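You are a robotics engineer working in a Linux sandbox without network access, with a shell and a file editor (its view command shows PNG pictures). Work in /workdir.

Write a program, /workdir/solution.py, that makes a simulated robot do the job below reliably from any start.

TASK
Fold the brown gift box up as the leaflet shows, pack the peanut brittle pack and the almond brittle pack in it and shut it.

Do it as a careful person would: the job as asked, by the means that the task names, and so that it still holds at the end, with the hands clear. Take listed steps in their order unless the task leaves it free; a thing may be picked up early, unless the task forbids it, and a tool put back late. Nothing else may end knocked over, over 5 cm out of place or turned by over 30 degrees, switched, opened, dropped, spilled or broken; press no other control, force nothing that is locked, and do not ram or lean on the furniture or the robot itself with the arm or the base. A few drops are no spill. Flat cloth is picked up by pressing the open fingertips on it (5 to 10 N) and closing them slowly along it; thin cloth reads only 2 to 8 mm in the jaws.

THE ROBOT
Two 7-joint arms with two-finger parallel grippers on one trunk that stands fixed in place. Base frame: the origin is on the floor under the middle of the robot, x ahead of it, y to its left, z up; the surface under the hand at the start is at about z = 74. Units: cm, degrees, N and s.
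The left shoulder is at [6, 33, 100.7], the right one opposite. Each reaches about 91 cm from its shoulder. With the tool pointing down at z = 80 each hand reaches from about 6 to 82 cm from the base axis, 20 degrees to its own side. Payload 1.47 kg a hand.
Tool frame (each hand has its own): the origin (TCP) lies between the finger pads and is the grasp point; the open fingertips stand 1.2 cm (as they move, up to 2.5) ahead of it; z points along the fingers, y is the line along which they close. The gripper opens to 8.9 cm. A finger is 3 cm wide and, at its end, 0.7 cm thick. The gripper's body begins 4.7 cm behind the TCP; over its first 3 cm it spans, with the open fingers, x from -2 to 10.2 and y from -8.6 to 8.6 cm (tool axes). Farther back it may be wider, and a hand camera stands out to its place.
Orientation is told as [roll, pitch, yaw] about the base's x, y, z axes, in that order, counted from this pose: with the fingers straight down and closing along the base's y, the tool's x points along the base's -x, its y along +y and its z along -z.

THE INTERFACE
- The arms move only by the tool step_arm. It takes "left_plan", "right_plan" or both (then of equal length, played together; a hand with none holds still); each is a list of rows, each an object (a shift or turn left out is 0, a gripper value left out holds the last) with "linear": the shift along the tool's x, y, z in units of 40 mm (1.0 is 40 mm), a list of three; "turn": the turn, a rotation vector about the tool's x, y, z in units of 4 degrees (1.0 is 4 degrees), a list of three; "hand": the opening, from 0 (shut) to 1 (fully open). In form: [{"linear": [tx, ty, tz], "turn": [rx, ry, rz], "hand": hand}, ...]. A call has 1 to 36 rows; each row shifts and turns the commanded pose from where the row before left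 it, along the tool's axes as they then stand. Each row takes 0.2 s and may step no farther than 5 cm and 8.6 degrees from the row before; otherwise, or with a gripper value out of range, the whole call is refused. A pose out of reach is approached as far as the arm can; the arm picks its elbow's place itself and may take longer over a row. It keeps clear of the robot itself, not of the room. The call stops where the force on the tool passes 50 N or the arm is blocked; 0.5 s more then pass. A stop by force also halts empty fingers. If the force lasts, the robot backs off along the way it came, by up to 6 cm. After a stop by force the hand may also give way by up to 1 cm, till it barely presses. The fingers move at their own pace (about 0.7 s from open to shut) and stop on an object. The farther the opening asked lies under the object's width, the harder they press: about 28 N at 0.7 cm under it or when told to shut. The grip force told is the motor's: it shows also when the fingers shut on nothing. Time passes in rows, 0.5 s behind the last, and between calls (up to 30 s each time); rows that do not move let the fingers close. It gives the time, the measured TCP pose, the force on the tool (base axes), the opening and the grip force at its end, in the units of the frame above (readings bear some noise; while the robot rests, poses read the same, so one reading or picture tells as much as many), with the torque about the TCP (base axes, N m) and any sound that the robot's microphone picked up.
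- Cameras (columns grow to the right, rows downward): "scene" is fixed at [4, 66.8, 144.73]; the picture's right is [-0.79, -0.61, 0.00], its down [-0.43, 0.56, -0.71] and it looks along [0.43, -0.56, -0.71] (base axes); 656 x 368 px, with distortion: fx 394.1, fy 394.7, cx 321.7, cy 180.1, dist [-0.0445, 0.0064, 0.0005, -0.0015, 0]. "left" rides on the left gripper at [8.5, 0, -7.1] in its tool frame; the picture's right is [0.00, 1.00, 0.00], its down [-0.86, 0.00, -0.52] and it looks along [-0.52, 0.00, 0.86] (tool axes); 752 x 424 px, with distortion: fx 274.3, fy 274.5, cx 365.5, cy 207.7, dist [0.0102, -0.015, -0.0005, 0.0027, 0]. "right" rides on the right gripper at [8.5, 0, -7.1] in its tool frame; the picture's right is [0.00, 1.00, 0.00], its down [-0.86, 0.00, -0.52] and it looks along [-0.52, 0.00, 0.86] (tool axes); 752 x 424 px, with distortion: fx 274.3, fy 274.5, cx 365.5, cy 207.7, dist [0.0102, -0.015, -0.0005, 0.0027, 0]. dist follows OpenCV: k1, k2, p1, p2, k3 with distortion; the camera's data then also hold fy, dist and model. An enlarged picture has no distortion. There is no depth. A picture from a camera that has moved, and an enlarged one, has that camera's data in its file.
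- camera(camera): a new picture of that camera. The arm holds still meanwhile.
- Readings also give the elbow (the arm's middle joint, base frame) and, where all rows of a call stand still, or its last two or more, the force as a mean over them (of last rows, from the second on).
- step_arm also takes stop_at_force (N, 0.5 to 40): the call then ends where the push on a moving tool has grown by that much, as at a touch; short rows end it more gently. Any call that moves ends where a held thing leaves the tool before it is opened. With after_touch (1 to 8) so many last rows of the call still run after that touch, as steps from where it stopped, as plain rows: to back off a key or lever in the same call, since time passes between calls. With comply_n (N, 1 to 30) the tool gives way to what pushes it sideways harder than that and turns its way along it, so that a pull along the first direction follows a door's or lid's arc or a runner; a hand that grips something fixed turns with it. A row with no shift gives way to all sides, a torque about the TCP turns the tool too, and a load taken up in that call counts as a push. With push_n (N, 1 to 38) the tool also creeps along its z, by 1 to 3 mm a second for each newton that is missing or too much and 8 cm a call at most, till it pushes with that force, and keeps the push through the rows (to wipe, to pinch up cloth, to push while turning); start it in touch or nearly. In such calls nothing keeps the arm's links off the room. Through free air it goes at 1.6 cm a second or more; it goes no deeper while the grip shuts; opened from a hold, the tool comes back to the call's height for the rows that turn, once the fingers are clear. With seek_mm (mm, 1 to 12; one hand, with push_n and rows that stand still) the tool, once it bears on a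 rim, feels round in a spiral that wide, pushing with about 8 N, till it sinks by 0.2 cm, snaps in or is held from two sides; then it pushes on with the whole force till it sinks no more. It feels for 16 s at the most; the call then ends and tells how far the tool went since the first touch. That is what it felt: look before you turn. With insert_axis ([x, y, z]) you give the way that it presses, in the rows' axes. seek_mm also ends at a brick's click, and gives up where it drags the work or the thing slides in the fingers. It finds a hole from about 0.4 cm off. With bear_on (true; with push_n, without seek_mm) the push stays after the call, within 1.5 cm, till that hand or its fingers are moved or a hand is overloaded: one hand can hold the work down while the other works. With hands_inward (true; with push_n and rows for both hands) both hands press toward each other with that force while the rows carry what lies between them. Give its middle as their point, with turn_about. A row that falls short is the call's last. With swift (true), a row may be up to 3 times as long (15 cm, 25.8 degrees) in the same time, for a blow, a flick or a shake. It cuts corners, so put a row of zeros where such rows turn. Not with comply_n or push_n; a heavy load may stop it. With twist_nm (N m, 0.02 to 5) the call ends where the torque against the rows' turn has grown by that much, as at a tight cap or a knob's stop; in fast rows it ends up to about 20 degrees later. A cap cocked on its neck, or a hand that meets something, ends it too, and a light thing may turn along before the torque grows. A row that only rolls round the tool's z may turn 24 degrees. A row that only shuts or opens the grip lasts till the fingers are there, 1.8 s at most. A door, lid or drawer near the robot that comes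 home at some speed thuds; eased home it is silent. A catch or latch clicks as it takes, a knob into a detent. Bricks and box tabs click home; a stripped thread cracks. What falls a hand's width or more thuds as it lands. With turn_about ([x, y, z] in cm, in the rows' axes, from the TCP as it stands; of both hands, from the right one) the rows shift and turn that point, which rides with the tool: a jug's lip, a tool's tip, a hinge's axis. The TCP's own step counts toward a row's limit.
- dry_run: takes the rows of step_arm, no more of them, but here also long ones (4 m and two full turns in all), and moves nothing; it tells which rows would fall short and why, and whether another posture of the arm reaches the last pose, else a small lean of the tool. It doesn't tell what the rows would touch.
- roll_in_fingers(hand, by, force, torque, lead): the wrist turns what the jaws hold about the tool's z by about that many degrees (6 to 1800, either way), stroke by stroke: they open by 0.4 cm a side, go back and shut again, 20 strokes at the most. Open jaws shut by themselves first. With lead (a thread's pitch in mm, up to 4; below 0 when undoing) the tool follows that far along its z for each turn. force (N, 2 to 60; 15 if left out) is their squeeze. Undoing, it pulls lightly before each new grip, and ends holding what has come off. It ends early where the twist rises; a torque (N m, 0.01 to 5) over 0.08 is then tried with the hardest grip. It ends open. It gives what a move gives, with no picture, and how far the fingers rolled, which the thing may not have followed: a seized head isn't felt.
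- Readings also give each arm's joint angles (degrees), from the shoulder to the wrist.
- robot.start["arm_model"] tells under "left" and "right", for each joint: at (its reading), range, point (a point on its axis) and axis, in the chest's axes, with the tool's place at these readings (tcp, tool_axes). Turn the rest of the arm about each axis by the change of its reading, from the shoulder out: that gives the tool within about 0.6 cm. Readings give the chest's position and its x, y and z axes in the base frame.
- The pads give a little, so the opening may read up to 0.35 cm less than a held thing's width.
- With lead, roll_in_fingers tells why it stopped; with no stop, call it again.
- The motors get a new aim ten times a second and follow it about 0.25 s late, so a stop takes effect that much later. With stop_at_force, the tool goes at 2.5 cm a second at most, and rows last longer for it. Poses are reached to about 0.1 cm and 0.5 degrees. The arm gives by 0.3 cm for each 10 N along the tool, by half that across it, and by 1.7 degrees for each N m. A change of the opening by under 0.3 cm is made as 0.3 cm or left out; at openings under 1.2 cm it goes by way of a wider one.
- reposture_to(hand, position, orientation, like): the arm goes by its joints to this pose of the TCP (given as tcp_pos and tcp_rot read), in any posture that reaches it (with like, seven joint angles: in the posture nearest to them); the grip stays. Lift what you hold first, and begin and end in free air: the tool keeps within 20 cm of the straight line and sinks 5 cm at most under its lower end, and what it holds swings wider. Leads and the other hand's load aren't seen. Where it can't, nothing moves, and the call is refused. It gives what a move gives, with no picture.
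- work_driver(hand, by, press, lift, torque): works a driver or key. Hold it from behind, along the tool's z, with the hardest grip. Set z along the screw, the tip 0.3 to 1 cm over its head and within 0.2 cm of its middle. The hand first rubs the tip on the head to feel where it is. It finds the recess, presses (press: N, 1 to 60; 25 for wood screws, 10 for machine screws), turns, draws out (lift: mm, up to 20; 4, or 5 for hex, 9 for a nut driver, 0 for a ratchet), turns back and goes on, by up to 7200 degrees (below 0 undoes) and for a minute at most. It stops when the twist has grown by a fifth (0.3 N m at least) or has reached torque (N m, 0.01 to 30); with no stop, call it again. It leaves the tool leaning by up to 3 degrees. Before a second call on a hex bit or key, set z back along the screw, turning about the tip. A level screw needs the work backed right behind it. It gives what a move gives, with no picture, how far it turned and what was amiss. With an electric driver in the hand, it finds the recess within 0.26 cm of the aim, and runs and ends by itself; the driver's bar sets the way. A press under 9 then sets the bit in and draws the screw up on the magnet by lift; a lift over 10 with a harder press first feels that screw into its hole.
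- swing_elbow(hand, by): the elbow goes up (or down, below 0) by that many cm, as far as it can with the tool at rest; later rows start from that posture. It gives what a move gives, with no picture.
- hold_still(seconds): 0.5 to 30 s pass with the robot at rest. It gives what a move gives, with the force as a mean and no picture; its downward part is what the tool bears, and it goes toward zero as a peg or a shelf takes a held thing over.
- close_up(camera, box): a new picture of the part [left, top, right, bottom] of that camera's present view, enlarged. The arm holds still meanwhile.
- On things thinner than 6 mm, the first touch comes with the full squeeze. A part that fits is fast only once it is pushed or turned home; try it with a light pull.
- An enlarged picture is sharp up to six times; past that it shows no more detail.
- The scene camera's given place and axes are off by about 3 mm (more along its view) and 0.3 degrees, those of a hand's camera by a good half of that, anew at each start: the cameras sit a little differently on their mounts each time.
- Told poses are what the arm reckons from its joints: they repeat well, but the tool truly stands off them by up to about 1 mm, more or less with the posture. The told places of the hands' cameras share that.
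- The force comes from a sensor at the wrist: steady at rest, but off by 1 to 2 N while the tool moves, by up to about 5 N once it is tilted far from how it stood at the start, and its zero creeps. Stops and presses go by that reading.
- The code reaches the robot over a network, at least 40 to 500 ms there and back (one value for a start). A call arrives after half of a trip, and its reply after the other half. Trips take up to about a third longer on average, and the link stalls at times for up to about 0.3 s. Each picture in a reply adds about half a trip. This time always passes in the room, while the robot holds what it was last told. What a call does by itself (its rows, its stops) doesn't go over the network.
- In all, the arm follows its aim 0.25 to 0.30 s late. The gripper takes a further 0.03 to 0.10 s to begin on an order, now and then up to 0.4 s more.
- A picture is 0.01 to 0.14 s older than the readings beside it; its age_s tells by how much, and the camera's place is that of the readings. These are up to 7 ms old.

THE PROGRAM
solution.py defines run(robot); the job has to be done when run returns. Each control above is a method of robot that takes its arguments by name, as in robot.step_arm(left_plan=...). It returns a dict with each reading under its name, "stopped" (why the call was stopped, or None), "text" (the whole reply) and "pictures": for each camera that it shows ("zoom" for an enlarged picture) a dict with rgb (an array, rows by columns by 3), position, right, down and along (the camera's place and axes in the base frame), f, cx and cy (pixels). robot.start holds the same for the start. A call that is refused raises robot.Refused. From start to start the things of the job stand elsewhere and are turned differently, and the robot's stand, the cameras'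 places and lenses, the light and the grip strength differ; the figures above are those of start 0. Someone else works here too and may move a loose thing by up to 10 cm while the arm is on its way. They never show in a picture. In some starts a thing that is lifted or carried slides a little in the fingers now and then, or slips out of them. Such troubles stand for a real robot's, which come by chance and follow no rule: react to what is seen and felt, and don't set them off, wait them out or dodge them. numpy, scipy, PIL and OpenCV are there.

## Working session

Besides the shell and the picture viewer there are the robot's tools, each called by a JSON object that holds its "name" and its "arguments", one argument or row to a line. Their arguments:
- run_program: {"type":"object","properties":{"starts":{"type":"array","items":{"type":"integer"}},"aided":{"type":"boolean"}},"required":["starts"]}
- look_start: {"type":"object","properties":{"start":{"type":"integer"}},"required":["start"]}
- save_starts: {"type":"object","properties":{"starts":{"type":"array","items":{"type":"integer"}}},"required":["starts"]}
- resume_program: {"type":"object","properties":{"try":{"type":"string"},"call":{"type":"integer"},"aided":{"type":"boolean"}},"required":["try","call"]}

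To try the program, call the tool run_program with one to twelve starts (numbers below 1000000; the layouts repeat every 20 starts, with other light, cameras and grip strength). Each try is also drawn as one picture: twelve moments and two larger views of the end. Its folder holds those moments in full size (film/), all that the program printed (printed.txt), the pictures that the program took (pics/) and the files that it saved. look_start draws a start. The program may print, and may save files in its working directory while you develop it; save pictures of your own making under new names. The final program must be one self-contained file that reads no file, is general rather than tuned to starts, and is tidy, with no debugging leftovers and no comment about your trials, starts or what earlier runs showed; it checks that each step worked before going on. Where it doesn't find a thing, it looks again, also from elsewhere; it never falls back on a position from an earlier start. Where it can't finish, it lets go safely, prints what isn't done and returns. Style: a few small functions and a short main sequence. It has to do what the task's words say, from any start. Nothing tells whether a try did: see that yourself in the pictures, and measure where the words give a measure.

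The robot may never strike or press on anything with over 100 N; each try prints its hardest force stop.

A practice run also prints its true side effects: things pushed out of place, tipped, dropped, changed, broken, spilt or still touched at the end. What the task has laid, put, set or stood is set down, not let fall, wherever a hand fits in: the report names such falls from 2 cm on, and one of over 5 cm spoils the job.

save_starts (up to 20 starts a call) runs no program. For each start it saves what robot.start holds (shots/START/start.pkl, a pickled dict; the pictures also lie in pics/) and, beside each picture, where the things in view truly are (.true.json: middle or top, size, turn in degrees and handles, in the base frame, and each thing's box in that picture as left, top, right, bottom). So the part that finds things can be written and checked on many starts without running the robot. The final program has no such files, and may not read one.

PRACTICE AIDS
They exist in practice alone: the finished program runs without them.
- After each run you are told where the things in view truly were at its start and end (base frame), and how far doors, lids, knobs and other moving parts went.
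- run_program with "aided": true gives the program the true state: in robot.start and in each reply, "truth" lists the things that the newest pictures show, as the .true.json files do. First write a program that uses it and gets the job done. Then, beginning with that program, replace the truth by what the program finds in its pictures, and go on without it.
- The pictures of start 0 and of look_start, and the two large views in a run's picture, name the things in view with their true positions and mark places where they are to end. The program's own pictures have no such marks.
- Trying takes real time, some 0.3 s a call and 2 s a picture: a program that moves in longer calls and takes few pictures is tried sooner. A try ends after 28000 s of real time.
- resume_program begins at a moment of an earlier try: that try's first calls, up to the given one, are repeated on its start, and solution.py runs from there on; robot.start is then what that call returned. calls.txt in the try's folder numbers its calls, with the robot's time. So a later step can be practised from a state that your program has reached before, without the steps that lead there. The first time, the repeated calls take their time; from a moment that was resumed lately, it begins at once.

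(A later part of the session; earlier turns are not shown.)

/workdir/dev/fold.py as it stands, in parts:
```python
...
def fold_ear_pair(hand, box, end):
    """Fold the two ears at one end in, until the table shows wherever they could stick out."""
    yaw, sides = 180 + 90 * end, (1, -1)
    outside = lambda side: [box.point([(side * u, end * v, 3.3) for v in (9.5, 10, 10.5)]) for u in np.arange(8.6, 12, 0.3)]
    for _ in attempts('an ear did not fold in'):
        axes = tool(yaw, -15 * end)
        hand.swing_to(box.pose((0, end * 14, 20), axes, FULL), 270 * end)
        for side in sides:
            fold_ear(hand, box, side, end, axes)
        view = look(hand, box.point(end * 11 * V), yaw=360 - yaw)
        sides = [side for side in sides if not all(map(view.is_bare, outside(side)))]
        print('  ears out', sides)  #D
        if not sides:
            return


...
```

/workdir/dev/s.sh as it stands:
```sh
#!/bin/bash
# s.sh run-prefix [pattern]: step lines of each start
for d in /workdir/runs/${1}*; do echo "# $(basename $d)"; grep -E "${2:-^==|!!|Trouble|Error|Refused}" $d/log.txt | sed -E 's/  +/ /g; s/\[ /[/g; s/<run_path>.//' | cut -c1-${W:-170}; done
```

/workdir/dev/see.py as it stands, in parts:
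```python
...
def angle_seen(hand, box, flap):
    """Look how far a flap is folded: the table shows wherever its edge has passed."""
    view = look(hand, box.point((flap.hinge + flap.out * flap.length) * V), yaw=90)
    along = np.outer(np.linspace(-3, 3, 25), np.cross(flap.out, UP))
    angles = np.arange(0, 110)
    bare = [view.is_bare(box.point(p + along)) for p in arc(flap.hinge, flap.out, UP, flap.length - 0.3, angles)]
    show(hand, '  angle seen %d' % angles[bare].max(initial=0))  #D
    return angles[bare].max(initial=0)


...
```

{"name": "run_program", "arguments": {
  "starts": [0,1,2,3,4,5,6,7,8,16],
  "aided": true
}}

```text
start 0: the program ran to its end; ended at 1174 s after 675 calls; force stops 0; side effects: none; picture: runs/087_start0/film.png
truly, at the start (base frame, cm): brown gift box middle [40.0, 13.7, 74.1], turned 7.0 degrees; peanut brittle pack middle [53.2, -29.4, 75.7], turned 146.0 degrees; brown gift box inside top [39.9, 13.8, 74.3], turned 7.0 degrees; almond brittle pack middle [45.4, -24.2, 75.7], turned 146.0 degrees; brown gift box right side middle [50.8, 15.1, 74.1], turned to 0.0 degrees (shut 90.0, open 0.0); brittle board middle [49.3, -26.8, 74.4], turned 146.0 degrees; brown gift box front wall middle [41.2, 3.8, 74.1], turned to -0.0 degrees (shut 90.0, open 0.0); brown gift box right front ear middle [52.1, 5.0, 74.1], turned to -0.0 degrees (shut 90.0, open 0.0); brown gift box wall top middle [41.6, 1.3, 74.1], turned to -0.0 degrees (shut 90.0, open 0.0); brown gift box inner wall middle [41.9, -1.3, 74.1], turned to 0.0 degrees (shut 90.0, open 0.0); brown gift box back wall middle [38.7, 23.5, 74.1], turned to -0.0 degrees (shut 90.0, open 0.0); brown gift box right back ear middle [49.5, 24.8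, 74.1], turned to 0.0 degrees (shut 90.0, open 0.0); brown gift box left side middle [29.1, 12.3, 74.1], turned to 0.0 degrees (shut 90.0, open 0.0); brown gift box left front ear middle [30.5, 2.2, 74.1], turned to -0.0 degrees (shut 90.0, open 0.0); brown gift box left back ear middle [27.9, 22.1, 74.1], turned to 0.0 degrees (shut 90.0, open 0.0); brown gift box lid middle [37.5, 32.8, 74.1], turned to 0.0 degrees (shut 90.0, open 0.0)
truly, at the end (base frame, cm): brown gift box middle [46.0, 11.3, 74.1], turned 0.0 degrees; brown gift box inside top [46.0, 11.5, 74.3], turned 0.0 degrees; brown gift box left lid wing middle [38.0, 11.7, 76.7], turned to 95.7 degrees (shut 90.0, open 0.0); brown gift box left side middle [37.3, 11.2, 76.4], turned to 89.6 degrees (shut 90.0, open 0.0); brown gift box lid middle [46.0, 12.0, 78.4], turned to 94.7 degrees (shut 90.0, open 0.0); brown gift box wall top middle [46.1, 3.9, 78.7], turned to 90.1 degrees (shut 90.0, open 0.0); brown gift box left back ear middle [39.8, 18.5, 76.4], turned to 90.5 degrees (shut 90.0, open 0.0); brown gift box inner wall middle [46.1, 4.3, 76.4], turned to 89.0 degrees (shut 90.0, open 0.0); brown gift box lid flap middle [46.1, 4.8, 76.3], turned to 84.9 degrees (shut 90.0, open 0.0); brown gift box front wall middle [46.1, 3.6, 76.4], turned to 89.3 degrees (shut 90.0, open 0.0); brown gift box back wall middle [45.9, 19.0, 76.4], turned to 87.5 degrees (shut 90.0, open 0.0); brittle board middle [49.3, -26.8, 74.4], turned 146.0 degrees; brown gift box right lid wing middle [54.1, 11.8, 76.7], turned to 94.6 degrees (shut 90.0, open 0.0); brown gift box right side middle [54.7, 11.4, 76.4], turned to 89.6 degrees (shut 90.0, open 0.0)
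truly, parts that move: brown gift box right side turns from 90 (shut) to 0 (open) degrees: 0 at the start, 0 to 150.1 on the way, 89.6 at the end; brown gift box front wall turns from 90 (shut) to 0 (open) degrees: -0 at the start, -0 to 90.6 on the way, 89.3 at the end; brown gift box right front ear turns from 90 (shut) to 0 (open) degrees: -0 at the start, -42.2 to 157.7 on the way, 89.6 at the end; brown gift box wall top turns from 90 (shut) to 0 (open) degrees: -0 at the start, -0 to 98.2 on the way, 90.1 at the end; brown gift box inner wall turns from 90 (shut) to 0 (open) degrees: 0 at the start, 0 to 108.6 on the way, 89 at the end; brown gift box back wall turns from 90 (shut) to 0 (open) degrees: -0 at the start, -0 to 90.7 on the way, 87.5 at the end; brown gift box right back ear turns from 90 (shut) to 0 (open) degrees: 0 at the start, -42.2 to 160.4 on the way, 90.9 at the end; brown gift box left side turns from 90 (shut) to 0 (open) degrees: 0 at the start, 0 to 148.1 on the way, 89.6 at the end

start 1: the program ran to its end; ended at 1156 s after 694 calls; force stops 0; side effects: none; picture: runs/087_start1/film.png
truly, at the start (base frame, cm): brown gift box middle [39.9, 10.0, 74.1], turned -9.0 degrees; peanut brittle pack middle [46.0, -21.5, 75.7], turned 180.0 degrees; brown gift box inside top [39.9, 10.1, 74.3], turned -9.0 degrees; almond brittle pack middle [36.6, -21.4, 75.7], turned 180.0 degrees; brown gift box front wall middle [38.3, 0.2, 74.1], turned to -0.0 degrees (shut 90.0, open 0.0); brown gift box left side middle [29.1, 11.8, 74.1], turned to 0.0 degrees (shut 90.0, open 0.0); brown gift box wall top middle [37.9, -2.4, 74.1], turned to -0.0 degrees (shut 90.0, open 0.0); brown gift box back wall middle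 [41.5, 19.8, 74.1], turned to -0.0 degrees (shut 90.0, open 0.0); brown gift box right side middle [50.7, 8.2, 74.1], turned to 0.0 degrees (shut 90.0, open 0.0); brown gift box left front ear middle [27.5, 1.7, 74.1], turned to -0.0 degrees (shut 90.0, open 0.0); brown gift box inner wall middle [37.5, -4.9, 74.1], turned to 0.0 degrees (shut 90.0, open 0.0); brittle board middle [41.3, -21.5, 74.4], turned 180.0 degrees; brown gift box right front ear middle [49.0, -1.8, 74.1], turned to -0.0 degrees (shut 90.0, open 0.0); brown gift box left back ear middle [30.8, 21.5, 74.1], turned to 0.0 degrees (shut 90.0, open 0.0); brown gift box right back ear middle [52.3, 17.9, 74.1], turned to 0.0 degrees (shut 90.0, open 0.0); brown gift box lid middle [43.1, 29.0, 74.1], turned to 0.0 degrees (shut 90.0, open 0.0)
truly, at the end (base frame, cm): brown gift box middle [46.1, 11.1, 74.1], turned 1.0 degrees; brown gift box inside top [46.1, 11.3, 74.3], turned 1.0 degrees; brown gift box left lid wing middle [38.1, 11.5, 76.7], turned to 95.2 degrees (shut 90.0, open 0.0); brown gift box left side middle [37.4, 11.0, 76.4], turned to 89.5 degrees (shut 90.0, open 0.0); brown gift box lid middle [46.1, 11.8, 78.4], turned to 94.4 degrees (shut 90.0, open 0.0); brown gift box wall top middle [46.2, 3.8, 78.6], turned to 91.0 degrees (shut 90.0, open 0.0); brown gift box left back ear middle [39.9, 18.4, 76.4], turned to 89.4 degrees (shut 90.0, open 0.0); brown gift box lid flap middle [46.2, 4.6, 76.4], turned to 85.2 degrees (shut 90.0, open 0.0); brown gift box inner wall middle [46.2, 4.1, 76.4], turned to 88.1 degrees (shut 90.0, open 0.0); brown gift box front wall middle [46.2, 3.4, 76.4], turned to 89.3 degrees (shut 90.0, open 0.0); brown gift box back wall middle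 [46.0, 18.9, 76.4], turned to 87.3 degrees (shut 90.0, open 0.0); brittle board middle [41.2, -21.5, 74.4], turned 180.0 degrees; brown gift box right side middle [54.8, 11.2, 76.4], turned to 89.5 degrees (shut 90.0, open 0.0)
truly, parts that move: brown gift box front wall turns from 90 (shut) to 0 (open) degrees: -0 at the start, -0 to 90.6 on the way, 89.3 at the end; brown gift box left side turns from 90 (shut) to 0 (open) degrees: 0 at the start, 0 to 146.4 on the way, 89.5 at the end; brown gift box wall top turns from 90 (shut) to 0 (open) degrees: -0 at the start, -0 to 98.2 on the way, 91 at the end; brown gift box back wall turns from 90 (shut) to 0 (open) degrees: -0 at the start, -0 to 90.6 on the way, 87.3 at the end; brown gift box right side turns from 90 (shut) to 0 (open) degrees: 0 at the start, 0 to 146.5 on the way, 89.5 at the end; brown gift box left front ear turns from 90 (shut) to 0 (open) degrees: -0 at the start, -27.9 to 156.3 on the way, 89.6 at the end; brown gift box inner wall turns from 90 (shut) to 0 (open) degrees: 0 at the start, 0 to 108.6 on the way, 88.1 at the end; brown gift box right front ear turns from 90 (shut) to 0 (open) degrees: -0 at the start, -27.9 to 157.4 on the way, 89.6 at the end

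start 2: the program ran to its end; ended at 1302 s after 715 calls; force stops 0; side effects: none; picture: runs/087_start2/film.png
truly, at the start (base frame, cm): brown gift box middle [47.8, 15.3, 74.1], turned -89.0 degrees; peanut brittle pack middle [45.5, -17.6, 75.7], turned 26.0 degrees; brown gift box inside top [48.0, 15.3, 74.3], turned -89.0 degrees; almond brittle pack middle [53.9, -13.4, 75.7], turned 26.0 degrees; brown gift box left side middle [47.6, 26.2, 74.1], turned to 0.0 degrees (shut 90.0, open 0.0); brown gift box left back ear middle [57.5, 26.4, 74.1], turned to 0.0 degrees (shut 90.0, open 0.0); brown gift box back wall middle [57.8, 15.5, 74.1], turned to -0.0 degrees (shut 90.0, open 0.0); brown gift box left front ear middle [37.5, 26.0, 74.1], turned to -0.0 degrees (shut 90.0, open 0.0); brown gift box front wall middle [37.9, 15.1, 74.1], turned to -0.0 degrees (shut 90.0, open 0.0); brown gift box wall top middle [35.3, 15.1, 74.1], turned to -0.0 degrees (shut 90.0, open 0.0); brown gift box right side middle [48.0, 4.4, 74.1], turned to 0.0 degrees (shut 90.0, open 0.0); brown gift box inner wall middle [32.8, 15.0, 74.1], turned to 0.0 degrees (shut 90.0, open 0.0); brown gift box right back ear middle [57.9, 4.6, 74.1], turned to 0.0 degrees (shut 90.0, open 0.0); brown gift box left lid wing middle [67.3, 25.6, 74.1], turned to 0.0 degrees (shut 90.0, open 0.0); brown gift box lid middle [67.2, 15.6, 74.1], turned to 0.0 degrees (shut 90.0, open 0.0); brown gift box right front ear middle [37.9, 4.2, 74.1], turned to -0.0 degrees (shut 90.0, open 0.0)
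truly, at the end (base frame, cm): brown gift box middle [46.6, 11.4, 74.1], turned -1.0 degrees; brown gift box inside top [46.6, 11.6, 74.3], turned -1.0 degrees; brown gift box left lid wing middle [38.5, 12.0, 76.7], turned to 94.1 degrees (shut 90.0, open 0.0); brown gift box left side middle [37.9, 11.5, 76.4], turned to 89.4 degrees (shut 90.0, open 0.0); brown gift box lid middle [46.6, 12.1, 78.4], turned to 94.1 degrees (shut 90.0, open 0.0); brown gift box wall top middle [46.5, 4.1, 78.7], turned to 88.8 degrees (shut 90.0, open 0.0); brown gift box lid flap middle [46.5, 4.9, 76.4], turned to 85.6 degrees (shut 90.0, open 0.0); brown gift box inner wall middle [46.5, 4.5, 76.5], turned to 90.3 degrees (shut 90.0, open 0.0); brown gift box front wall middle [46.5, 3.7, 76.4], turned to 89.3 degrees (shut 90.0, open 0.0); brown gift box back wall middle [46.7, 19.2, 76.4], turned to 87.6 degrees (shut 90.0, open 0.0); brown gift box right lid wing middle [54.6, 11.8, 76.7], turned to 95.8 degrees (shut 90.0, open 0.0); brown gift box right side middle [55.3, 11.3, 76.4], turned to 89.4 degrees (shut 90.0, open 0.0); brittle board middle [49.7, -15.5, 74.4], turned 26.0 degrees
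truly, parts that move: brown gift box left side turns from 90 (shut) to 0 (open) degrees: 0 at the start, 0 to 145.2 on the way, 89.4 at the end; brown gift box left back ear turns from 90 (shut) to 0 (open) degrees: 0 at the start, -25.7 to 160 on the way, 89.4 at the end; brown gift box back wall turns from 90 (shut) to 0 (open) degrees: -0 at the start, -0 to 90.6 on the way, 87.6 at the end; brown gift box left front ear turns from 90 (shut) to 0 (open) degrees: -0 at the start, -25.7 to 157.1 on the way, 89.6 at the end; brown gift box front wall turns from 90 (shut) to 0 (open) degrees: -0 at the start, -0 to 90.6 on the way, 89.3 at the end; brown gift box wall top turns from 90 (shut) to 0 (open) degrees: -0 at the start, -0 to 97.9 on the way, 88.8 at the end; brown gift box right side turns from 90 (shut) to 0 (open) degrees: 0 at the start, 0 to 146.4 on the way, 89.4 at the end; brown gift box inner wall turns from 90 (shut) to 0 (open) degrees: 0 at the start, 0 to 107.7 on the way, 90.3 at the end

start 3: the program ran to its end; ended at 1324 s after 743 calls; force stops 0; side effects: none; picture: runs/087_start3/film.png
truly, at the start (base frame, cm): brown gift box middle [39.5, 5.2, 74.1], turned -113.0 degrees; peanut brittle pack middle [40.6, -27.1, 75.7], turned -55.0 degrees; brown gift box inside top [39.7, 5.1, 74.3], turned -113.0 degrees; almond brittle pack middle [45.9, -34.8, 75.7], turned -55.0 degrees; brown gift box left side middle [43.9, 15.2, 74.1], turned to 0.0 degrees (shut 90.0, open 0.0); brown gift box left back ear middle [52.9, 11.3, 74.1], turned to 0.0 degrees (shut 90.0, open 0.0); brown gift box back wall middle [48.7, 1.3, 74.1], turned to -0.0 degrees (shut 90.0, open 0.0); brown gift box left front ear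 middle [34.5, 19.2, 74.1], turned to -0.0 degrees (shut 90.0, open 0.0); brown gift box front wall middle [30.4, 9.1, 74.1], turned to -0.0 degrees (shut 90.0, open 0.0); brown gift box wall top middle [28.0, 10.2, 74.1], turned to -0.0 degrees (shut 90.0, open 0.0); brown gift box left lid wing middle [61.5, 6.6, 74.1], turned to 0.0 degrees (shut 90.0, open 0.0); brown gift box lid middle [57.3, -2.4, 74.1], turned to -0.0 degrees (shut 90.0, open 0.0); brown gift box right side middle [35.2, -4.8, 74.1], turned to 0.0 degrees (shut 90.0, open 0.0); brown gift box inner wall middle [25.7, 11.2, 74.1], turned to -0.0 degrees (shut 90.0, open 0.0); brown gift box right back ear middle [44.3, -8.7, 74.1], turned to 0.0 degrees (shut 90.0, open 0.0); brittle board middle [43.3, -31.0, 74.4], turned -55.0 degrees
truly, at the end (base frame, cm): brown gift box middle [46.1, 11.9, 74.1], turned -1.0 degrees; brown gift box inside top [46.1, 12.0, 74.3], turned -1.0 degrees; brown gift box left lid wing middle [38.1, 12.4, 76.7], turned to 94.6 degrees (shut 90.0, open 0.0); brown gift box left side middle [37.5, 12.0, 76.4], turned to 90.3 degrees (shut 90.0, open 0.0); brown gift box lid middle [46.2, 12.6, 78.4], turned to 94.7 degrees (shut 90.0, open 0.0); brown gift box wall top middle [46.1, 4.5, 78.6], turned to 90.8 degrees (shut 90.0, open 0.0); brown gift box inner wall middle [46.1, 4.9, 76.4], turned to 88.3 degrees (shut 90.0, open 0.0); brown gift box lid flap middle [46.1, 5.3, 76.3], turned to 84.9 degrees (shut 90.0, open 0.0); brown gift box front wall middle [46.1, 4.2, 76.4], turned to 89.3 degrees (shut 90.0, open 0.0); brown gift box back wall middle [46.2, 19.6, 76.4], turned to 87.4 degrees (shut 90.0, open 0.0); brittle board middle [43.3, -31.0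, 74.4], turned -55.0 degrees; brown gift box right lid wing middle [54.1, 12.2, 76.7], turned to 97.5 degrees (shut 90.0, open 0.0); brown gift box right side middle [54.8, 11.8, 76.4], turned to 89.6 degrees (shut 90.0, open 0.0)
truly, parts that move: brown gift box left side turns from 90 (shut) to 0 (open) degrees: 0 at the start, 0 to 151.7 on the way, 90.3 at the end; brown gift box left back ear turns from 90 (shut) to 0 (open) degrees: 0 at the start, -48.8 to 159.5 on the way, 89.8 at the end; brown gift box back wall turns from 90 (shut) to 0 (open) degrees: -0 at the start, -0 to 90.6 on the way, 87.4 at the end; brown gift box left front ear turns from 90 (shut) to 0 (open) degrees: -0 at the start, -48.8 to 156 on the way, 89.6 at the end; brown gift box front wall turns from 90 (shut) to 0 (open) degrees: -0 at the start, -0 to 90.5 on the way, 89.3 at the end; brown gift box wall top turns from 90 (shut) to 0 (open) degrees: -0 at the start, -0 to 98.4 on the way, 90.8 at the end; brown gift box left lid wing turns from 90 (shut) to 0 (open) degrees: 0 at the start, 0 to 160.5 on the way, 94.6 at the end; brown gift box lid turns from 90 (shut) to 0 (open) degrees: -0 at the start, -0 to 107.3 on the way, 94.7 at the end

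start 4: the program ran to its end; ended at 1023 s after 657 calls; force stops 0; side effects: none; picture: runs/087_start4/film.png
truly, at the start (base frame, cm): brown gift box middle [48.0, 19.1, 74.1], turned 3.0 degrees; peanut brittle pack middle [43.7, -24.6, 75.7], turned 22.0 degrees; brown gift box inside top [48.0, 19.2, 74.3], turned 3.0 degrees; almond brittle pack middle [52.4, -21.2, 75.7], turned 22.0 degrees; brittle board middle [48.1, -22.9, 74.4], turned 22.0 degrees; brown gift box left side middle [37.1, 18.5, 74.1], turned to 0.0 degrees (shut 90.0, open 0.0); brown gift box front wall middle [48.5, 9.2, 74.1], turned to -0.0 degrees (shut 90.0, open 0.0); brown gift box left front ear middle [37.6, 8.4, 74.1], turned to -0.0 degrees (shut 90.0, open 0.0); brown gift box wall top middle [48.6, 6.6, 74.1], turned to -0.0 degrees (shut 90.0, open 0.0); brown gift box back wall middle [47.5, 29.0, 74.1], turned to -0.0 degrees (shut 90.0, open 0.0); brown gift box left back ear middle [36.6, 28.4, 74.1], turned to 0.0 degrees (shut 90.0, open 0.0); brown gift box inner wall middle [48.8, 4.0, 74.1], turned to 0.0 degrees (shut 90.0, open 0.0); brown gift box right side middle [58.9, 19.6, 74.1], turned to 0.0 degrees (shut 90.0, open 0.0); brown gift box right front ear middle [59.4, 9.5, 74.1], turned to -0.0 degrees (shut 90.0, open 0.0); brown gift box right back ear middle [58.4, 29.5, 74.1], turned to 0.0 degrees (shut 90.0, open 0.0); brown gift box lid middle [47.0, 38.4, 74.1], turned to 0.0 degrees (shut 90.0, open 0.0)
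truly, at the end (base frame, cm): brown gift box middle [46.3, 12.3, 74.1], turned 0.0 degrees; brown gift box inside top [46.3, 12.5, 74.3], turned 0.0 degrees; brown gift box left lid wing middle [38.3, 12.8, 76.7], turned to 94.4 degrees (shut 90.0, open 0.0); brown gift box left side middle [37.7, 12.3, 76.4], turned to 89.5 degrees (shut 90.0, open 0.0); brown gift box lid middle [46.3, 13.0, 78.4], turned to 94.3 degrees (shut 90.0, open 0.0); brown gift box wall top middle [46.4, 5.0, 78.7], turned to 89.2 degrees (shut 90.0, open 0.0); brown gift box lid flap middle [46.4, 5.8, 76.4], turned to 85.3 degrees (shut 90.0, open 0.0); brown gift box inner wall middle [46.4, 5.4, 76.4], turned to 89.9 degrees (shut 90.0, open 0.0); brown gift box front wall middle [46.4, 4.6, 76.4], turned to 89.3 degrees (shut 90.0, open 0.0); brown gift box back wall middle [46.3, 20.1, 76.4], turned to 87.4 degrees (shut 90.0, open 0.0); brittle board middle [48.1, -22.9, 74.4], turned 22.0 degrees; brown gift box right lid wing middle [54.3, 12.8, 76.7], turned to 96.5 degrees (shut 90.0, open 0.0); brown gift box right side middle [55.0, 12.4, 76.4], turned to 89.5 degrees (shut 90.0, open 0.0)
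truly, parts that move: brown gift box left side turns from 90 (shut) to 0 (open) degrees: 0 at the start, 0 to 144.4 on the way, 89.5 at the end; brown gift box front wall turns from 90 (shut) to 0 (open) degrees: -0 at the start, -0 to 90.6 on the way, 89.3 at the end; brown gift box left front ear turns from 90 (shut) to 0 (open) degrees: -0 at the start, -23.5 to 157.7 on the way, 89.6 at the end; brown gift box wall top turns from 90 (shut) to 0 (open) degrees: -0 at the start, -0 to 98.1 on the way, 89.2 at the end; brown gift box back wall turns from 90 (shut) to 0 (open) degrees: -0 at the start, -0 to 90.6 on the way, 87.4 at the end; brown gift box left back ear turns from 90 (shut) to 0 (open) degrees: 0 at the start, -23.5 to 159.6 on the way, 90.6 at the end; brown gift box inner wall turns from 90 (shut) to 0 (open) degrees: 0 at the start, 0 to 108.7 on the way, 89.9 at the end; brown gift box right side turns from 90 (shut) to 0 (open) degrees: 0 at the start, 0 to 146.4 on the way, 89.5 at the end

start 5: the program ran to its end; ended at 1071 s after 691 calls; force stops 0; side effects: none; picture: runs/087_start5/film.png
truly, at the start (base frame, cm): brown gift box middle [41.3, 13.8, 74.1], turned 9.0 degrees; peanut brittle pack middle [50.2, -24.5, 75.7], turned 135.0 degrees; brown gift box inside top [41.2, 14.0, 74.3], turned 9.0 degrees; almond brittle pack middle [43.5, -17.9, 75.7], turned 135.0 degrees; brittle board middle [46.8, -21.2, 74.4], turned 135.0 degrees; brown gift box back wall middle [39.6, 23.6, 74.1], turned to -0.0 degrees (shut 90.0, open 0.0); brown gift box right side middle [52.0, 15.6, 74.1], turned to 0.0 degrees (shut 90.0, open 0.0); brown gift box right back ear middle [50.4, 25.3, 74.1], turned to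 0.0 degrees (shut 90.0, open 0.0); brown gift box front wall middle [42.9, 4.0, 74.1], turned to -0.0 degrees (shut 90.0, open 0.0); brown gift box left side middle [30.5, 12.0, 74.1], turned to 0.0 degrees (shut 90.0, open 0.0); brown gift box inner wall middle [43.7, -1.0, 74.1], turned to 0.0 degrees (shut 90.0, open 0.0); brown gift box left back ear middle [28.9, 21.8, 74.1], turned to 0.0 degrees (shut 90.0, open 0.0); brown gift box wall top middle [43.3, 1.5, 74.1], turned to -0.0 degrees (shut 90.0, open 0.0); brown gift box right front ear middle [53.7, 5.6, 74.1], turned to -0.0 degrees (shut 90.0, open 0.0); brown gift box lid middle [38.1, 32.9, 74.1], turned to 0.0 degrees (shut 90.0, open 0.0); brown gift box left front ear middle [32.2, 2.0, 74.1], turned to -0.0 degrees (shut 90.0, open 0.0)
truly, at the end (base frame, cm): brown gift box middle [46.1, 11.5, 74.1], turned 0.0 degrees; brown gift box inside top [46.1, 11.7, 74.3], turned 0.0 degrees; brown gift box left lid wing middle [38.1, 12.0, 76.7], turned to 93.6 degrees (shut 90.0, open 0.0); brown gift box left side middle [37.5, 11.6, 76.4], turned to 89.4 degrees (shut 90.0, open 0.0); brown gift box wall top middle [46.1, 4.2, 78.7], turned to 88.7 degrees (shut 90.0, open 0.0); brown gift box lid middle [46.2, 12.2, 78.4], turned to 94.1 degrees (shut 90.0, open 0.0); brown gift box left back ear middle [40.0, 18.9, 76.4], turned to 89.4 degrees (shut 90.0, open 0.0); brown gift box lid flap middle [46.1, 5.0, 76.4], turned to 85.6 degrees (shut 90.0, open 0.0); brown gift box inner wall middle [46.1, 4.6, 76.5], turned to 90.3 degrees (shut 90.0, open 0.0); brown gift box front wall middle [46.1, 3.8, 76.4], turned to 89.3 degrees (shut 90.0, open 0.0); brown gift box back wall middle [46.2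, 19.3, 76.4], turned to 87.7 degrees (shut 90.0, open 0.0); brittle board middle [46.8, -21.2, 74.4], turned 135.0 degrees; brown gift box right lid wing middle [54.2, 12.0, 76.7], turned to 96.2 degrees (shut 90.0, open 0.0); brown gift box right side middle [54.8, 11.5, 76.4], turned to 89.4 degrees (shut 90.0, open 0.0)
truly, parts that move: brown gift box back wall turns from 90 (shut) to 0 (open) degrees: -0 at the start, -0 to 90.6 on the way, 87.7 at the end; brown gift box right side turns from 90 (shut) to 0 (open) degrees: 0 at the start, 0 to 146.4 on the way, 89.4 at the end; brown gift box right back ear turns from 90 (shut) to 0 (open) degrees: 0 at the start, -27.9 to 159.7 on the way, 89.8 at the end; brown gift box front wall turns from 90 (shut) to 0 (open) degrees: -0 at the start, -0 to 90.5 on the way, 89.3 at the end; brown gift box left side turns from 90 (shut) to 0 (open) degrees: 0 at the start, 0 to 144.1 on the way, 89.4 at the end; brown gift box inner wall turns from 90 (shut) to 0 (open) degrees: 0 at the start, 0 to 108.8 on the way, 90.3 at the end; brown gift box left back ear turns from 90 (shut) to 0 (open) degrees: 0 at the start, -22.6 to 160.2 on the way, 89.4 at the end; brown gift box wall top turns from 90 (shut) to 0 (open) degrees: -0 at the start, -0 to 98.1 on the way, 88.7 at the end

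start 6: the program ran to its end; ended at 1211 s after 690 calls; force stops 0; side effects: none; picture: runs/087_start6/film.png
truly, at the start (base frame, cm): brown gift box middle [46.4, 14.7, 74.1], turned -54.0 degrees; peanut brittle pack middle [49.2, -19.1, 75.7], turned -139.0 degrees; brown gift box inside top [46.5, 14.8, 74.3], turned -54.0 degrees; almond brittle pack middle [42.1, -25.3, 75.7], turned -139.0 degrees; brown gift box back wall middle [54.4, 20.6, 74.1], turned to -0.0 degrees (shut 90.0, open 0.0); brown gift box right back ear middle [60.8, 11.7, 74.1], turned to 0.0 degrees (shut 90.0, open 0.0); brown gift box lid middle [62.0, 26.1, 74.1], turned to 0.0 degrees (shut 90.0, open 0.0); brown gift box right side middle [52.8, 5.9, 74.1], turned to 0.0 degrees (shut 90.0, open 0.0); brown gift box right lid wing middle [68.1, 18.2, 74.1], turned to 0.0 degrees (shut 90.0, open 0.0); brown gift box left back ear middle [47.9, 29.3, 74.1], turned to 0.0 degrees (shut 90.0, open 0.0); brown gift box left side middle [39.9, 23.5, 74.1], turned to 0.0 degrees (shut 90.0, open 0.0); brown gift box left lid wing middle [56.4, 34.3, 74.1], turned to 0.0 degrees (shut 90.0, open 0.0); brittle board middle [45.6, -22.2, 74.4], turned -139.0 degrees; brown gift box front wall middle [38.3, 8.9, 74.1], turned to -0.0 degrees (shut 90.0, open 0.0); brown gift box lid flap middle [69.2, 31.4, 74.1], turned to 0.0 degrees (shut 90.0, open 0.0); brown gift box right front ear middle [44.6, -0.1, 74.1], turned to -0.0 degrees (shut 90.0, open 0.0)
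truly, at the end (base frame, cm): brown gift box middle [46.1, 11.5, 74.1], turned 0.0 degrees; brown gift box inside top [46.1, 11.7, 74.3], turned 0.0 degrees; brown gift box left lid wing middle [38.1, 11.9, 76.7], turned to 95.8 degrees (shut 90.0, open 0.0); brown gift box left side middle [37.4, 11.5, 76.4], turned to 89.4 degrees (shut 90.0, open 0.0); brown gift box wall top middle [46.1, 4.1, 78.7], turned to 89.1 degrees (shut 90.0, open 0.0); brown gift box lid middle [46.1, 12.1, 78.4], turned to 93.6 degrees (shut 90.0, open 0.0); brown gift box left back ear middle [40.0, 18.9, 76.4], turned to 90.0 degrees (shut 90.0, open 0.0); brown gift box inner wall middle [46.1, 4.5, 76.4], turned to 89.9 degrees (shut 90.0, open 0.0); brown gift box lid flap middle [46.1, 4.9, 76.3], turned to 86.2 degrees (shut 90.0, open 0.0); brown gift box front wall middle [46.1, 3.8, 76.4], turned to 89.3 degrees (shut 90.0, open 0.0); brown gift box back wall middle [46.1, 19.2, 76.4], turned to 88.5 degrees (shut 90.0, open 0.0); brittle board middle [45.6, -22.2, 74.4], turned -139.0 degrees; brown gift box right lid wing middle [54.1, 11.9, 76.7], turned to 96.2 degrees (shut 90.0, open 0.0); brown gift box right side middle [54.8, 11.5, 76.4], turned to 89.4 degrees (shut 90.0, open 0.0)
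truly, parts that move: brown gift box back wall turns from 90 (shut) to 0 (open) degrees: -0 at the start, -0 to 90.6 on the way, 88.5 at the end; brown gift box right back ear turns from 90 (shut) to 0 (open) degrees: 0 at the start, -23.8 to 158.9 on the way, 89.5 at the end; brown gift box lid turns from 90 (shut) to 0 (open) degrees: 0 at the start, 0 to 106.2 on the way, 93.6 at the end; brown gift box right side turns from 90 (shut) to 0 (open) degrees: 0 at the start, 0 to 144.6 on the way, 89.4 at the end; brown gift box right lid wing turns from 90 (shut) to 0 (open) degrees: 0 at the start, 0 to 164 on the way, 96.2 at the end; brown gift box left back ear turns from 90 (shut) to 0 (open) degrees: 0 at the start, -22 to 160.5 on the way, 90 at the end; brown gift box left side turns from 90 (shut) to 0 (open) degrees: 0 at the start, 0 to 143.8 on the way, 89.4 at the end; brown gift box left lid wing turns from 90 (shut) to 0 (open) degrees: 0 at the start, 0 to 162.6 on the way, 95.8 at the end

start 7: the program ran to its end; ended at 1410 s after 735 calls; force stops 0; side effects: none; picture: runs/087_start7/film.png
truly, at the start (base frame, cm): brown gift box middle [47.9, 19.4, 74.1], turned -59.0 degrees; peanut brittle pack middle [55.4, -26.0, 75.7], turned 130.0 degrees; brown gift box inside top [48.1, 19.4, 74.3], turned -59.0 degrees; almond brittle pack middle [49.3, -18.8, 75.7], turned 130.0 degrees; brown gift box front wall middle [39.4, 14.3, 74.1], turned to -0.0 degrees (shut 90.0, open 0.0); brown gift box left side middle [42.4, 28.8, 74.1], turned to 0.0 degrees (shut 90.0, open 0.0); brown gift box wall top middle [37.1, 13.0, 74.1], turned to -0.0 degrees (shut 90.0, open 0.0); brown gift box back wall middle [56.5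, 24.4, 74.1], turned to -0.0 degrees (shut 90.0, open 0.0); brown gift box right side middle [53.5, 10.0, 74.1], turned to 0.0 degrees (shut 90.0, open 0.0); brown gift box left front ear middle [33.6, 23.6, 74.1], turned to -0.0 degrees (shut 90.0, open 0.0); brown gift box inner wall middle [35.0, 11.7, 74.1], turned to 0.0 degrees (shut 90.0, open 0.0); brown gift box right front ear middle [44.7, 4.8, 74.1], turned to -0.0 degrees (shut 90.0, open 0.0); brown gift box left back ear middle [50.9, 33.8, 74.1], turned to 0.0 degrees (shut 90.0, open 0.0); brown gift box right back ear middle [62.0, 15.0, 74.1], turned to 0.0 degrees (shut 90.0, open 0.0); brown gift box lid middle [64.5, 29.2, 74.1], turned to 0.0 degrees (shut 90.0, open 0.0); brown gift box left lid wing middle [59.7, 37.9, 74.1], turned to 0.0 degrees (shut 90.0, open 0.0)
truly, at the end (base frame, cm): brown gift box middle [46.2, 10.8, 74.1], turned 0.0 degrees; brown gift box inside top [46.2, 11.0, 74.3], turned 0.0 degrees; brown gift box left lid wing middle [38.2, 11.3, 76.6], turned to 95.8 degrees (shut 90.0, open 0.0); brown gift box left side middle [37.5, 10.8, 76.4], turned to 89.6 degrees (shut 90.0, open 0.0); brown gift box wall top middle [46.2, 3.4, 78.7], turned to 89.1 degrees (shut 90.0, open 0.0); brown gift box lid middle [46.2, 11.5, 78.4], turned to 94.8 degrees (shut 90.0, open 0.0); brown gift box inner wall middle [46.2, 3.8, 76.4], turned to 90.0 degrees (shut 90.0, open 0.0); brown gift box lid flap middle [46.2, 4.3, 76.3], turned to 84.8 degrees (shut 90.0, open 0.0); brown gift box front wall middle [46.2, 3.1, 76.4], turned to 89.3 degrees (shut 90.0, open 0.0); brown gift box back wall middle [46.2, 18.6, 76.4], turned to 87.5 degrees (shut 90.0, open 0.0); brown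 gift box right lid wing middle [54.2, 11.3, 76.7], turned to 97.0 degrees (shut 90.0, open 0.0); brown gift box right side middle [54.9, 10.8, 76.4], turned to 89.6 degrees (shut 90.0, open 0.0); brittle board middle [52.4, -22.4, 74.4], turned 130.0 degrees
truly, parts that move: brown gift box front wall turns from 90 (shut) to 0 (open) degrees: -0 at the start, -0 to 90.5 on the way, 89.3 at the end; brown gift box left side turns from 90 (shut) to 0 (open) degrees: 0 at the start, 0 to 145.2 on the way, 89.6 at the end; brown gift box wall top turns from 90 (shut) to 0 (open) degrees: -0 at the start, -0 to 98.2 on the way, 89.1 at the end; brown gift box back wall turns from 90 (shut) to 0 (open) degrees: -0 at the start, -0 to 90.6 on the way, 87.5 at the end; brown gift box right side turns from 90 (shut) to 0 (open) degrees: 0 at the start, 0 to 147.9 on the way, 89.6 at the end; brown gift box left front ear turns from 90 (shut) to 0 (open) degrees: -0 at the start, -25.6 to 156.8 on the way, 89.6 at the end; brown gift box inner wall turns from 90 (shut) to 0 (open) degrees: 0 at the start, 0 to 108.9 on the way, 90 at the end; brown gift box right front ear turns from 90 (shut) to 0 (open) degrees: -0 at the start, -33.2 to 155.8 on the way, 89.6 at the end

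start 8: the program ran to its end; ended at 1367 s after 736 calls; force stops 0; side effects: none; picture: runs/087_start8/film.png
truly, at the start (base frame, cm): brown gift box middle [49.3, 11.6, 74.1], turned -121.0 degrees; peanut brittle pack middle [41.2, -21.4, 75.7], turned 79.0 degrees; brown gift box inside top [49.4, 11.5, 74.3], turned -121.0 degrees; almond brittle pack middle [42.9, -12.1, 75.7], turned 79.0 degrees; brittle board middle [42.0, -16.8, 74.4], turned 79.0 degrees; brown gift box front wall middle [40.8, 16.8, 74.1], turned to -0.0 degrees (shut 90.0, open 0.0); brown gift box wall top middle [38.6, 18.1, 74.1], turned to -0.0 degrees (shut 90.0, open 0.0); brown gift box inner wall middle [36.4, 19.4, 74.1], turned to 0.0 degrees (shut 90.0, open 0.0); brown gift box left front ear middle [46.2, 26.2, 74.1], turned to -0.0 degrees (shut 90.0, open 0.0); brown gift box right back ear middle [52.1, -2.8, 74.1], turned to 0.0 degrees (shut 90.0, open 0.0); brown gift box left side middle [54.9, 21.0, 74.1], turned to 0.0 degrees (shut 90.0, open 0.0); brown gift box right front ear middle [34.9, 7.6, 74.1], turned to -0.0 degrees (shut 90.0, open 0.0); brown gift box right side middle [43.6, 2.3, 74.1], turned to 0.0 degrees (shut 90.0, open 0.0); brown gift box right lid wing middle [60.9, -7.0, 74.1], turned to 0.0 degrees (shut 90.0, open 0.0); brown gift box back wall middle [57.8, 6.5, 74.1], turned to -0.0 degrees (shut 90.0, open 0.0); brown gift box left back ear middle [63.4, 15.8, 74.1], turned to 0.0 degrees (shut 90.0, open 0.0)
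truly, at the end (base frame, cm): brown gift box middle [46.0, 11.8, 74.1], turned 0.0 degrees; brown gift box inside top [46.0, 12.0, 74.3], turned 0.0 degrees; brown gift box left lid wing middle [38.0, 12.3, 76.6], turned to 95.9 degrees (shut 90.0, open 0.0); brown gift box left side middle [37.4, 11.8, 76.4], turned to 89.6 degrees (shut 90.0, open 0.0); brown gift box wall top middle [46.0, 4.4, 78.7], turned to 89.5 degrees (shut 90.0, open 0.0); brown gift box lid middle [46.0, 12.5, 78.3], turned to 94.9 degrees (shut 90.0, open 0.0); brown gift box left back ear middle [39.9, 19.1, 76.4], turned to 90.6 degrees (shut 90.0, open 0.0); brown gift box inner wall middle [46.0, 4.8, 76.4], turned to 89.6 degrees (shut 90.0, open 0.0); brown gift box front wall middle [46.0, 4.1, 76.4], turned to 89.3 degrees (shut 90.0, open 0.0); brown gift box back wall middle [46.0, 19.6, 76.4], turned to 87.5 degrees (shut 90.0, open 0.0); brown gift box right lid wing middle [54.0, 12.3, 76.6], turned to 95.9 degrees (shut 90.0, open 0.0); brown gift box right side middle [54.7, 11.8, 76.4], turned to 89.6 degrees (shut 90.0, open 0.0); brittle board middle [42.0, -16.8, 74.4], turned 79.0 degrees
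truly, parts that move: brown gift box front wall turns from 90 (shut) to 0 (open) degrees: -0 at the start, -0 to 90.6 on the way, 89.3 at the end; brown gift box wall top turns from 90 (shut) to 0 (open) degrees: -0 at the start, -0 to 98.3 on the way, 89.5 at the end; brown gift box inner wall turns from 90 (shut) to 0 (open) degrees: 0 at the start, 0 to 108.2 on the way, 89.6 at the end; brown gift box left front ear turns from 90 (shut) to 0 (open) degrees: -0 at the start, -23.6 to 156 on the way, 89.6 at the end; brown gift box right back ear turns from 90 (shut) to 0 (open) degrees: 0 at the start, -27.9 to 160 on the way, 90.8 at the end; brown gift box left side turns from 90 (shut) to 0 (open) degrees: 0 at the start, 0 to 144.5 on the way, 89.6 at the end; brown gift box right front ear turns from 90 (shut) to 0 (open) degrees: -0 at the start, -27.9 to 155.5 on the way, 89.6 at the end; brown gift box right side turns from 90 (shut) to 0 (open) degrees: 0 at the start, 0 to 146.6 on the way, 89.6 at the end

start 16: the program ran to its end; ended at 1162 s after 694 calls; force stops 0; side effects: none; picture: runs/087_start16/film.png
truly, at the start (base frame, cm): brown gift box middle [55.2, 2.7, 74.1], turned 24.0 degrees; peanut brittle pack middle [50.2, -23.7, 75.7], turned -123.0 degrees; brown gift box inside top [55.1, 2.9, 74.3], turned 24.0 degrees; almond brittle pack middle [45.1, -31.6, 75.7], turned -123.0 degrees; brown gift box left back ear middle [41.2, 7.3, 74.1], turned to 0.0 degrees (shut 90.0, open 0.0); brittle board middle [47.6, -27.6, 74.4], turned -123.0 degrees; brown gift box left lid wing middle [38.1, 16.6, 74.1], turned to 0.0 degrees (shut 90.0, open 0.0); brown gift box left side middle [45.2, -1.7, 74.1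], turned to 0.0 degrees (shut 90.0, open 0.0); brown gift box back wall middle [51.1, 11.8, 74.1], turned to -0.0 degrees (shut 90.0, open 0.0); brown gift box lid middle [47.3, 20.4, 74.1], turned to 0.0 degrees (shut 90.0, open 0.0); brown gift box left front ear middle [49.4, -11.0, 74.1], turned to -0.0 degrees (shut 90.0, open 0.0); brown gift box lid flap middle [43.6, 28.5, 74.1], turned to 0.0 degrees (shut 90.0, open 0.0); brown gift box right back ear middle [61.1, 16.2, 74.1], turned to 0.0 degrees (shut 90.0, open 0.0); brown gift box front wall middle [59.2, -6.3, 74.1], turned to -0.0 degrees (shut 90.0, open 0.0); brown gift box right lid wing middle [56.2, 24.7, 74.1], turned to 0.0 degrees (shut 90.0, open 0.0); brown gift box right side middle [65.1, 7.2, 74.1], turned to 0.0 degrees (shut 90.0, open 0.0)
truly, at the end (base frame, cm): brown gift box middle [46.4, 11.1, 74.1], turned 0.0 degrees; brown gift box inside top [46.4, 11.3, 74.3], turned 0.0 degrees; brown gift box left lid wing middle [38.3, 11.6, 76.7], turned to 93.3 degrees (shut 90.0, open 0.0); brown gift box left side middle [37.8, 11.2, 76.4], turned to 89.5 degrees (shut 90.0, open 0.0); brown gift box lid middle [46.4, 11.7, 78.4], turned to 94.0 degrees (shut 90.0, open 0.0); brown gift box wall top middle [46.4, 3.7, 78.7], turned to 89.5 degrees (shut 90.0, open 0.0); brown gift box left back ear middle [40.4, 18.5, 76.4], turned to 89.4 degrees (shut 90.0, open 0.0); brown gift box inner wall middle [46.4, 4.1, 76.4], turned to 89.6 degrees (shut 90.0, open 0.0); brown gift box lid flap middle [46.4, 4.6, 76.3], turned to 85.8 degrees (shut 90.0, open 0.0); brown gift box front wall middle [46.4, 3.4, 76.4], turned to 89.3 degrees (shut 90.0, open 0.0); brown gift box back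 wall middle [46.5, 18.8, 76.4], turned to 88.2 degrees (shut 90.0, open 0.0); brittle board middle [47.6, -27.6, 74.4], turned -123.0 degrees; brown gift box right lid wing middle [54.4, 11.5, 76.7], turned to 96.8 degrees (shut 90.0, open 0.0); brown gift box right side middle [55.1, 11.0, 76.4], turned to 89.5 degrees (shut 90.0, open 0.0)
truly, parts that move: brown gift box left back ear turns from 90 (shut) to 0 (open) degrees: 0 at the start, -26.3 to 159.8 on the way, 89.4 at the end; brown gift box left lid wing turns from 90 (shut) to 0 (open) degrees: 0 at the start, 0 to 159.8 on the way, 93.3 at the end; brown gift box left side turns from 90 (shut) to 0 (open) degrees: 0 at the start, 0 to 145.5 on the way, 89.5 at the end; brown gift box back wall turns from 90 (shut) to 0 (open) degrees: -0 at the start, -0 to 90.6 on the way, 88.2 at the end; brown gift box lid turns from 90 (shut) to 0 (open) degrees: 0 at the start, 0 to 105.8 on the way, 94 at the end; brown gift box left front ear turns from 90 (shut) to 0 (open) degrees: -0 at the start, -26.4 to 157 on the way, 89.6 at the end; brown gift box lid flap turns from 90 (shut) to 0 (open) degrees: 0 at the start, 0 to 104.4 on the way, 85.8 at the end; brown gift box right back ear turns from 90 (shut) to 0 (open) degrees: 0 at the start, -28.3 to 159.7 on the way, 91.6 at the end
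```

```bash
cd /workdir; W=150 dev/s.sh 087 '!!|Trouble|Error|Refused|lid below|card to|ears out|angle seen|in box' | sed -E 's/ \|.*//; s/ l -?[0-9]+ -?[0-9]+ -?[0-9]+ w[0-9.]+//' | tr '\n' ';' | sed 's/# /\n# /g' | sed -E "s/angle seen /a/g; s/ears out/eo/g; s/ None //g; s/; +/;/g" | cut -c1-900
```

```text
# 087_start0;a84;a87;eo [];eo [];!! 439.7 right['heard: click, click'];card to [7.75];a91;a96;a47;card to [8.0];in box [7.05 -41.04] 146.0;in box [3.66 -0.11] -0.9;in box [-0.66 -35.93] 146.0;in box [-3.39 0.3 ] -1.4;lid below [5.3] 0.0;
# 087_start1;a84;a82;eo [];eo [];!! 446.4 right['heard: click, click'];card to [7.5];a93;a94;a48;card to [7.75];in box [-0.51 -32.69] -1.0;in box [3.19 -0.13] -0.3;in box [-10.24 -32.54] -1.2;in box [-3.6 0.18] -0.6;lid below [5.4] 0.0;
# 087_start16;a82;a82;eo [];eo [];!! 448.3 right['heard: click, click'];card to [7.25];a92;a92;a48;card to [7.25];in box [3.9 -35.01] 57.9;in box [3.43 -0.37] -0.9;in box [-1. -42.93] 57.8;in box [-3.66 0.11] -0.6;lid below [5.7] 0.0;
# 087_start2;a85;a82;eo [];eo [];!! 526.8 right['heard: click, click'];card to [7.75];a94;a94;a50;card to [7.5];in box [-0.3 -29.21] 26.7;in box [3.59 -0.23] -1.1;in box [7.96 -24.86] 26.5;in box [-3.21 0.16] -1.4;lid below [5.6] 0.0;
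# 087_start3;a80;a86;eo [];eo [];!! 550.2 right['heard: click, click'];card to [7.0];a91;a97;a48;card to [7.0];in box [-5.28 -39.42] 125.2;in box [3.68 -0.26] -0.8;in box [0.07 -47.15] 125.2;in box [-3.22 -0.17] -0.5;lid below [5.8] 0.0;
# 087_start4;a83;a82;eo [];eo [];!! 371.2 right['heard: click, click'];card to [7.5];a93;a91;a48;card to [7.5];in box [-2.6 -37.13] 21.2;in box [3.32 -0.11] -0.5;in box [6.22 -33.58] 21.7;in box [-3.48 0.22] -0.4;lid below [5.7] 0.0;
# 087_start5;a81;a79;eo [];eo [];!! 407.9 right['heard: click, click'];card to [7.0];a92;a90;a48;card to [];in box [4.25 -36.36] 135.8;in box [3.29 -0.42] -0.4;in box [-2.43 -29.78] 135.7;in box [-3.25 -0.06] -0.9;lid below [6.0] 0.0;
# 087_start6;a81;a80;eo [];eo [];!! 465.8 right['heard: click, click'];card to [7.25];a92;a92;a49;card to [7.25];in box [3.44 -30.62] 41.7;in box [3.59 0.04] -0.7;in box [-3.52 -36.86] 41.5;in box [-3.39 0.44] -1.2;lid below [5.9] 0.0;
# 087_start7;a86;a82;eo [];eo [];!! 521.6 right['heard: click, click'];card to [7.5];a96;a94;a51;card to [7.5];in box [9.38 -37.2 ] 130.0;in box [3.43 -0.59] -0.2;in box [3.72 -0.11] -0.5;in box [3.41 -30.02] 130.0;in box [-3.07 -0.4 ] -0.6;lid below [5.5] 0.0;
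# 087_start8;a83;a81;eo [];eo [];!! 565.2 right['heard: click, click'];card to [7.5];a93;a92;a50;card to [7.5];in box [-4.78 -33.33] 79.4;in box [3.52 -0.14] -0.7;in box [-3.07 -24.05] 79.5;in box [-3.57 0.06] -1.1;lid below [5.7] 0.0;
```

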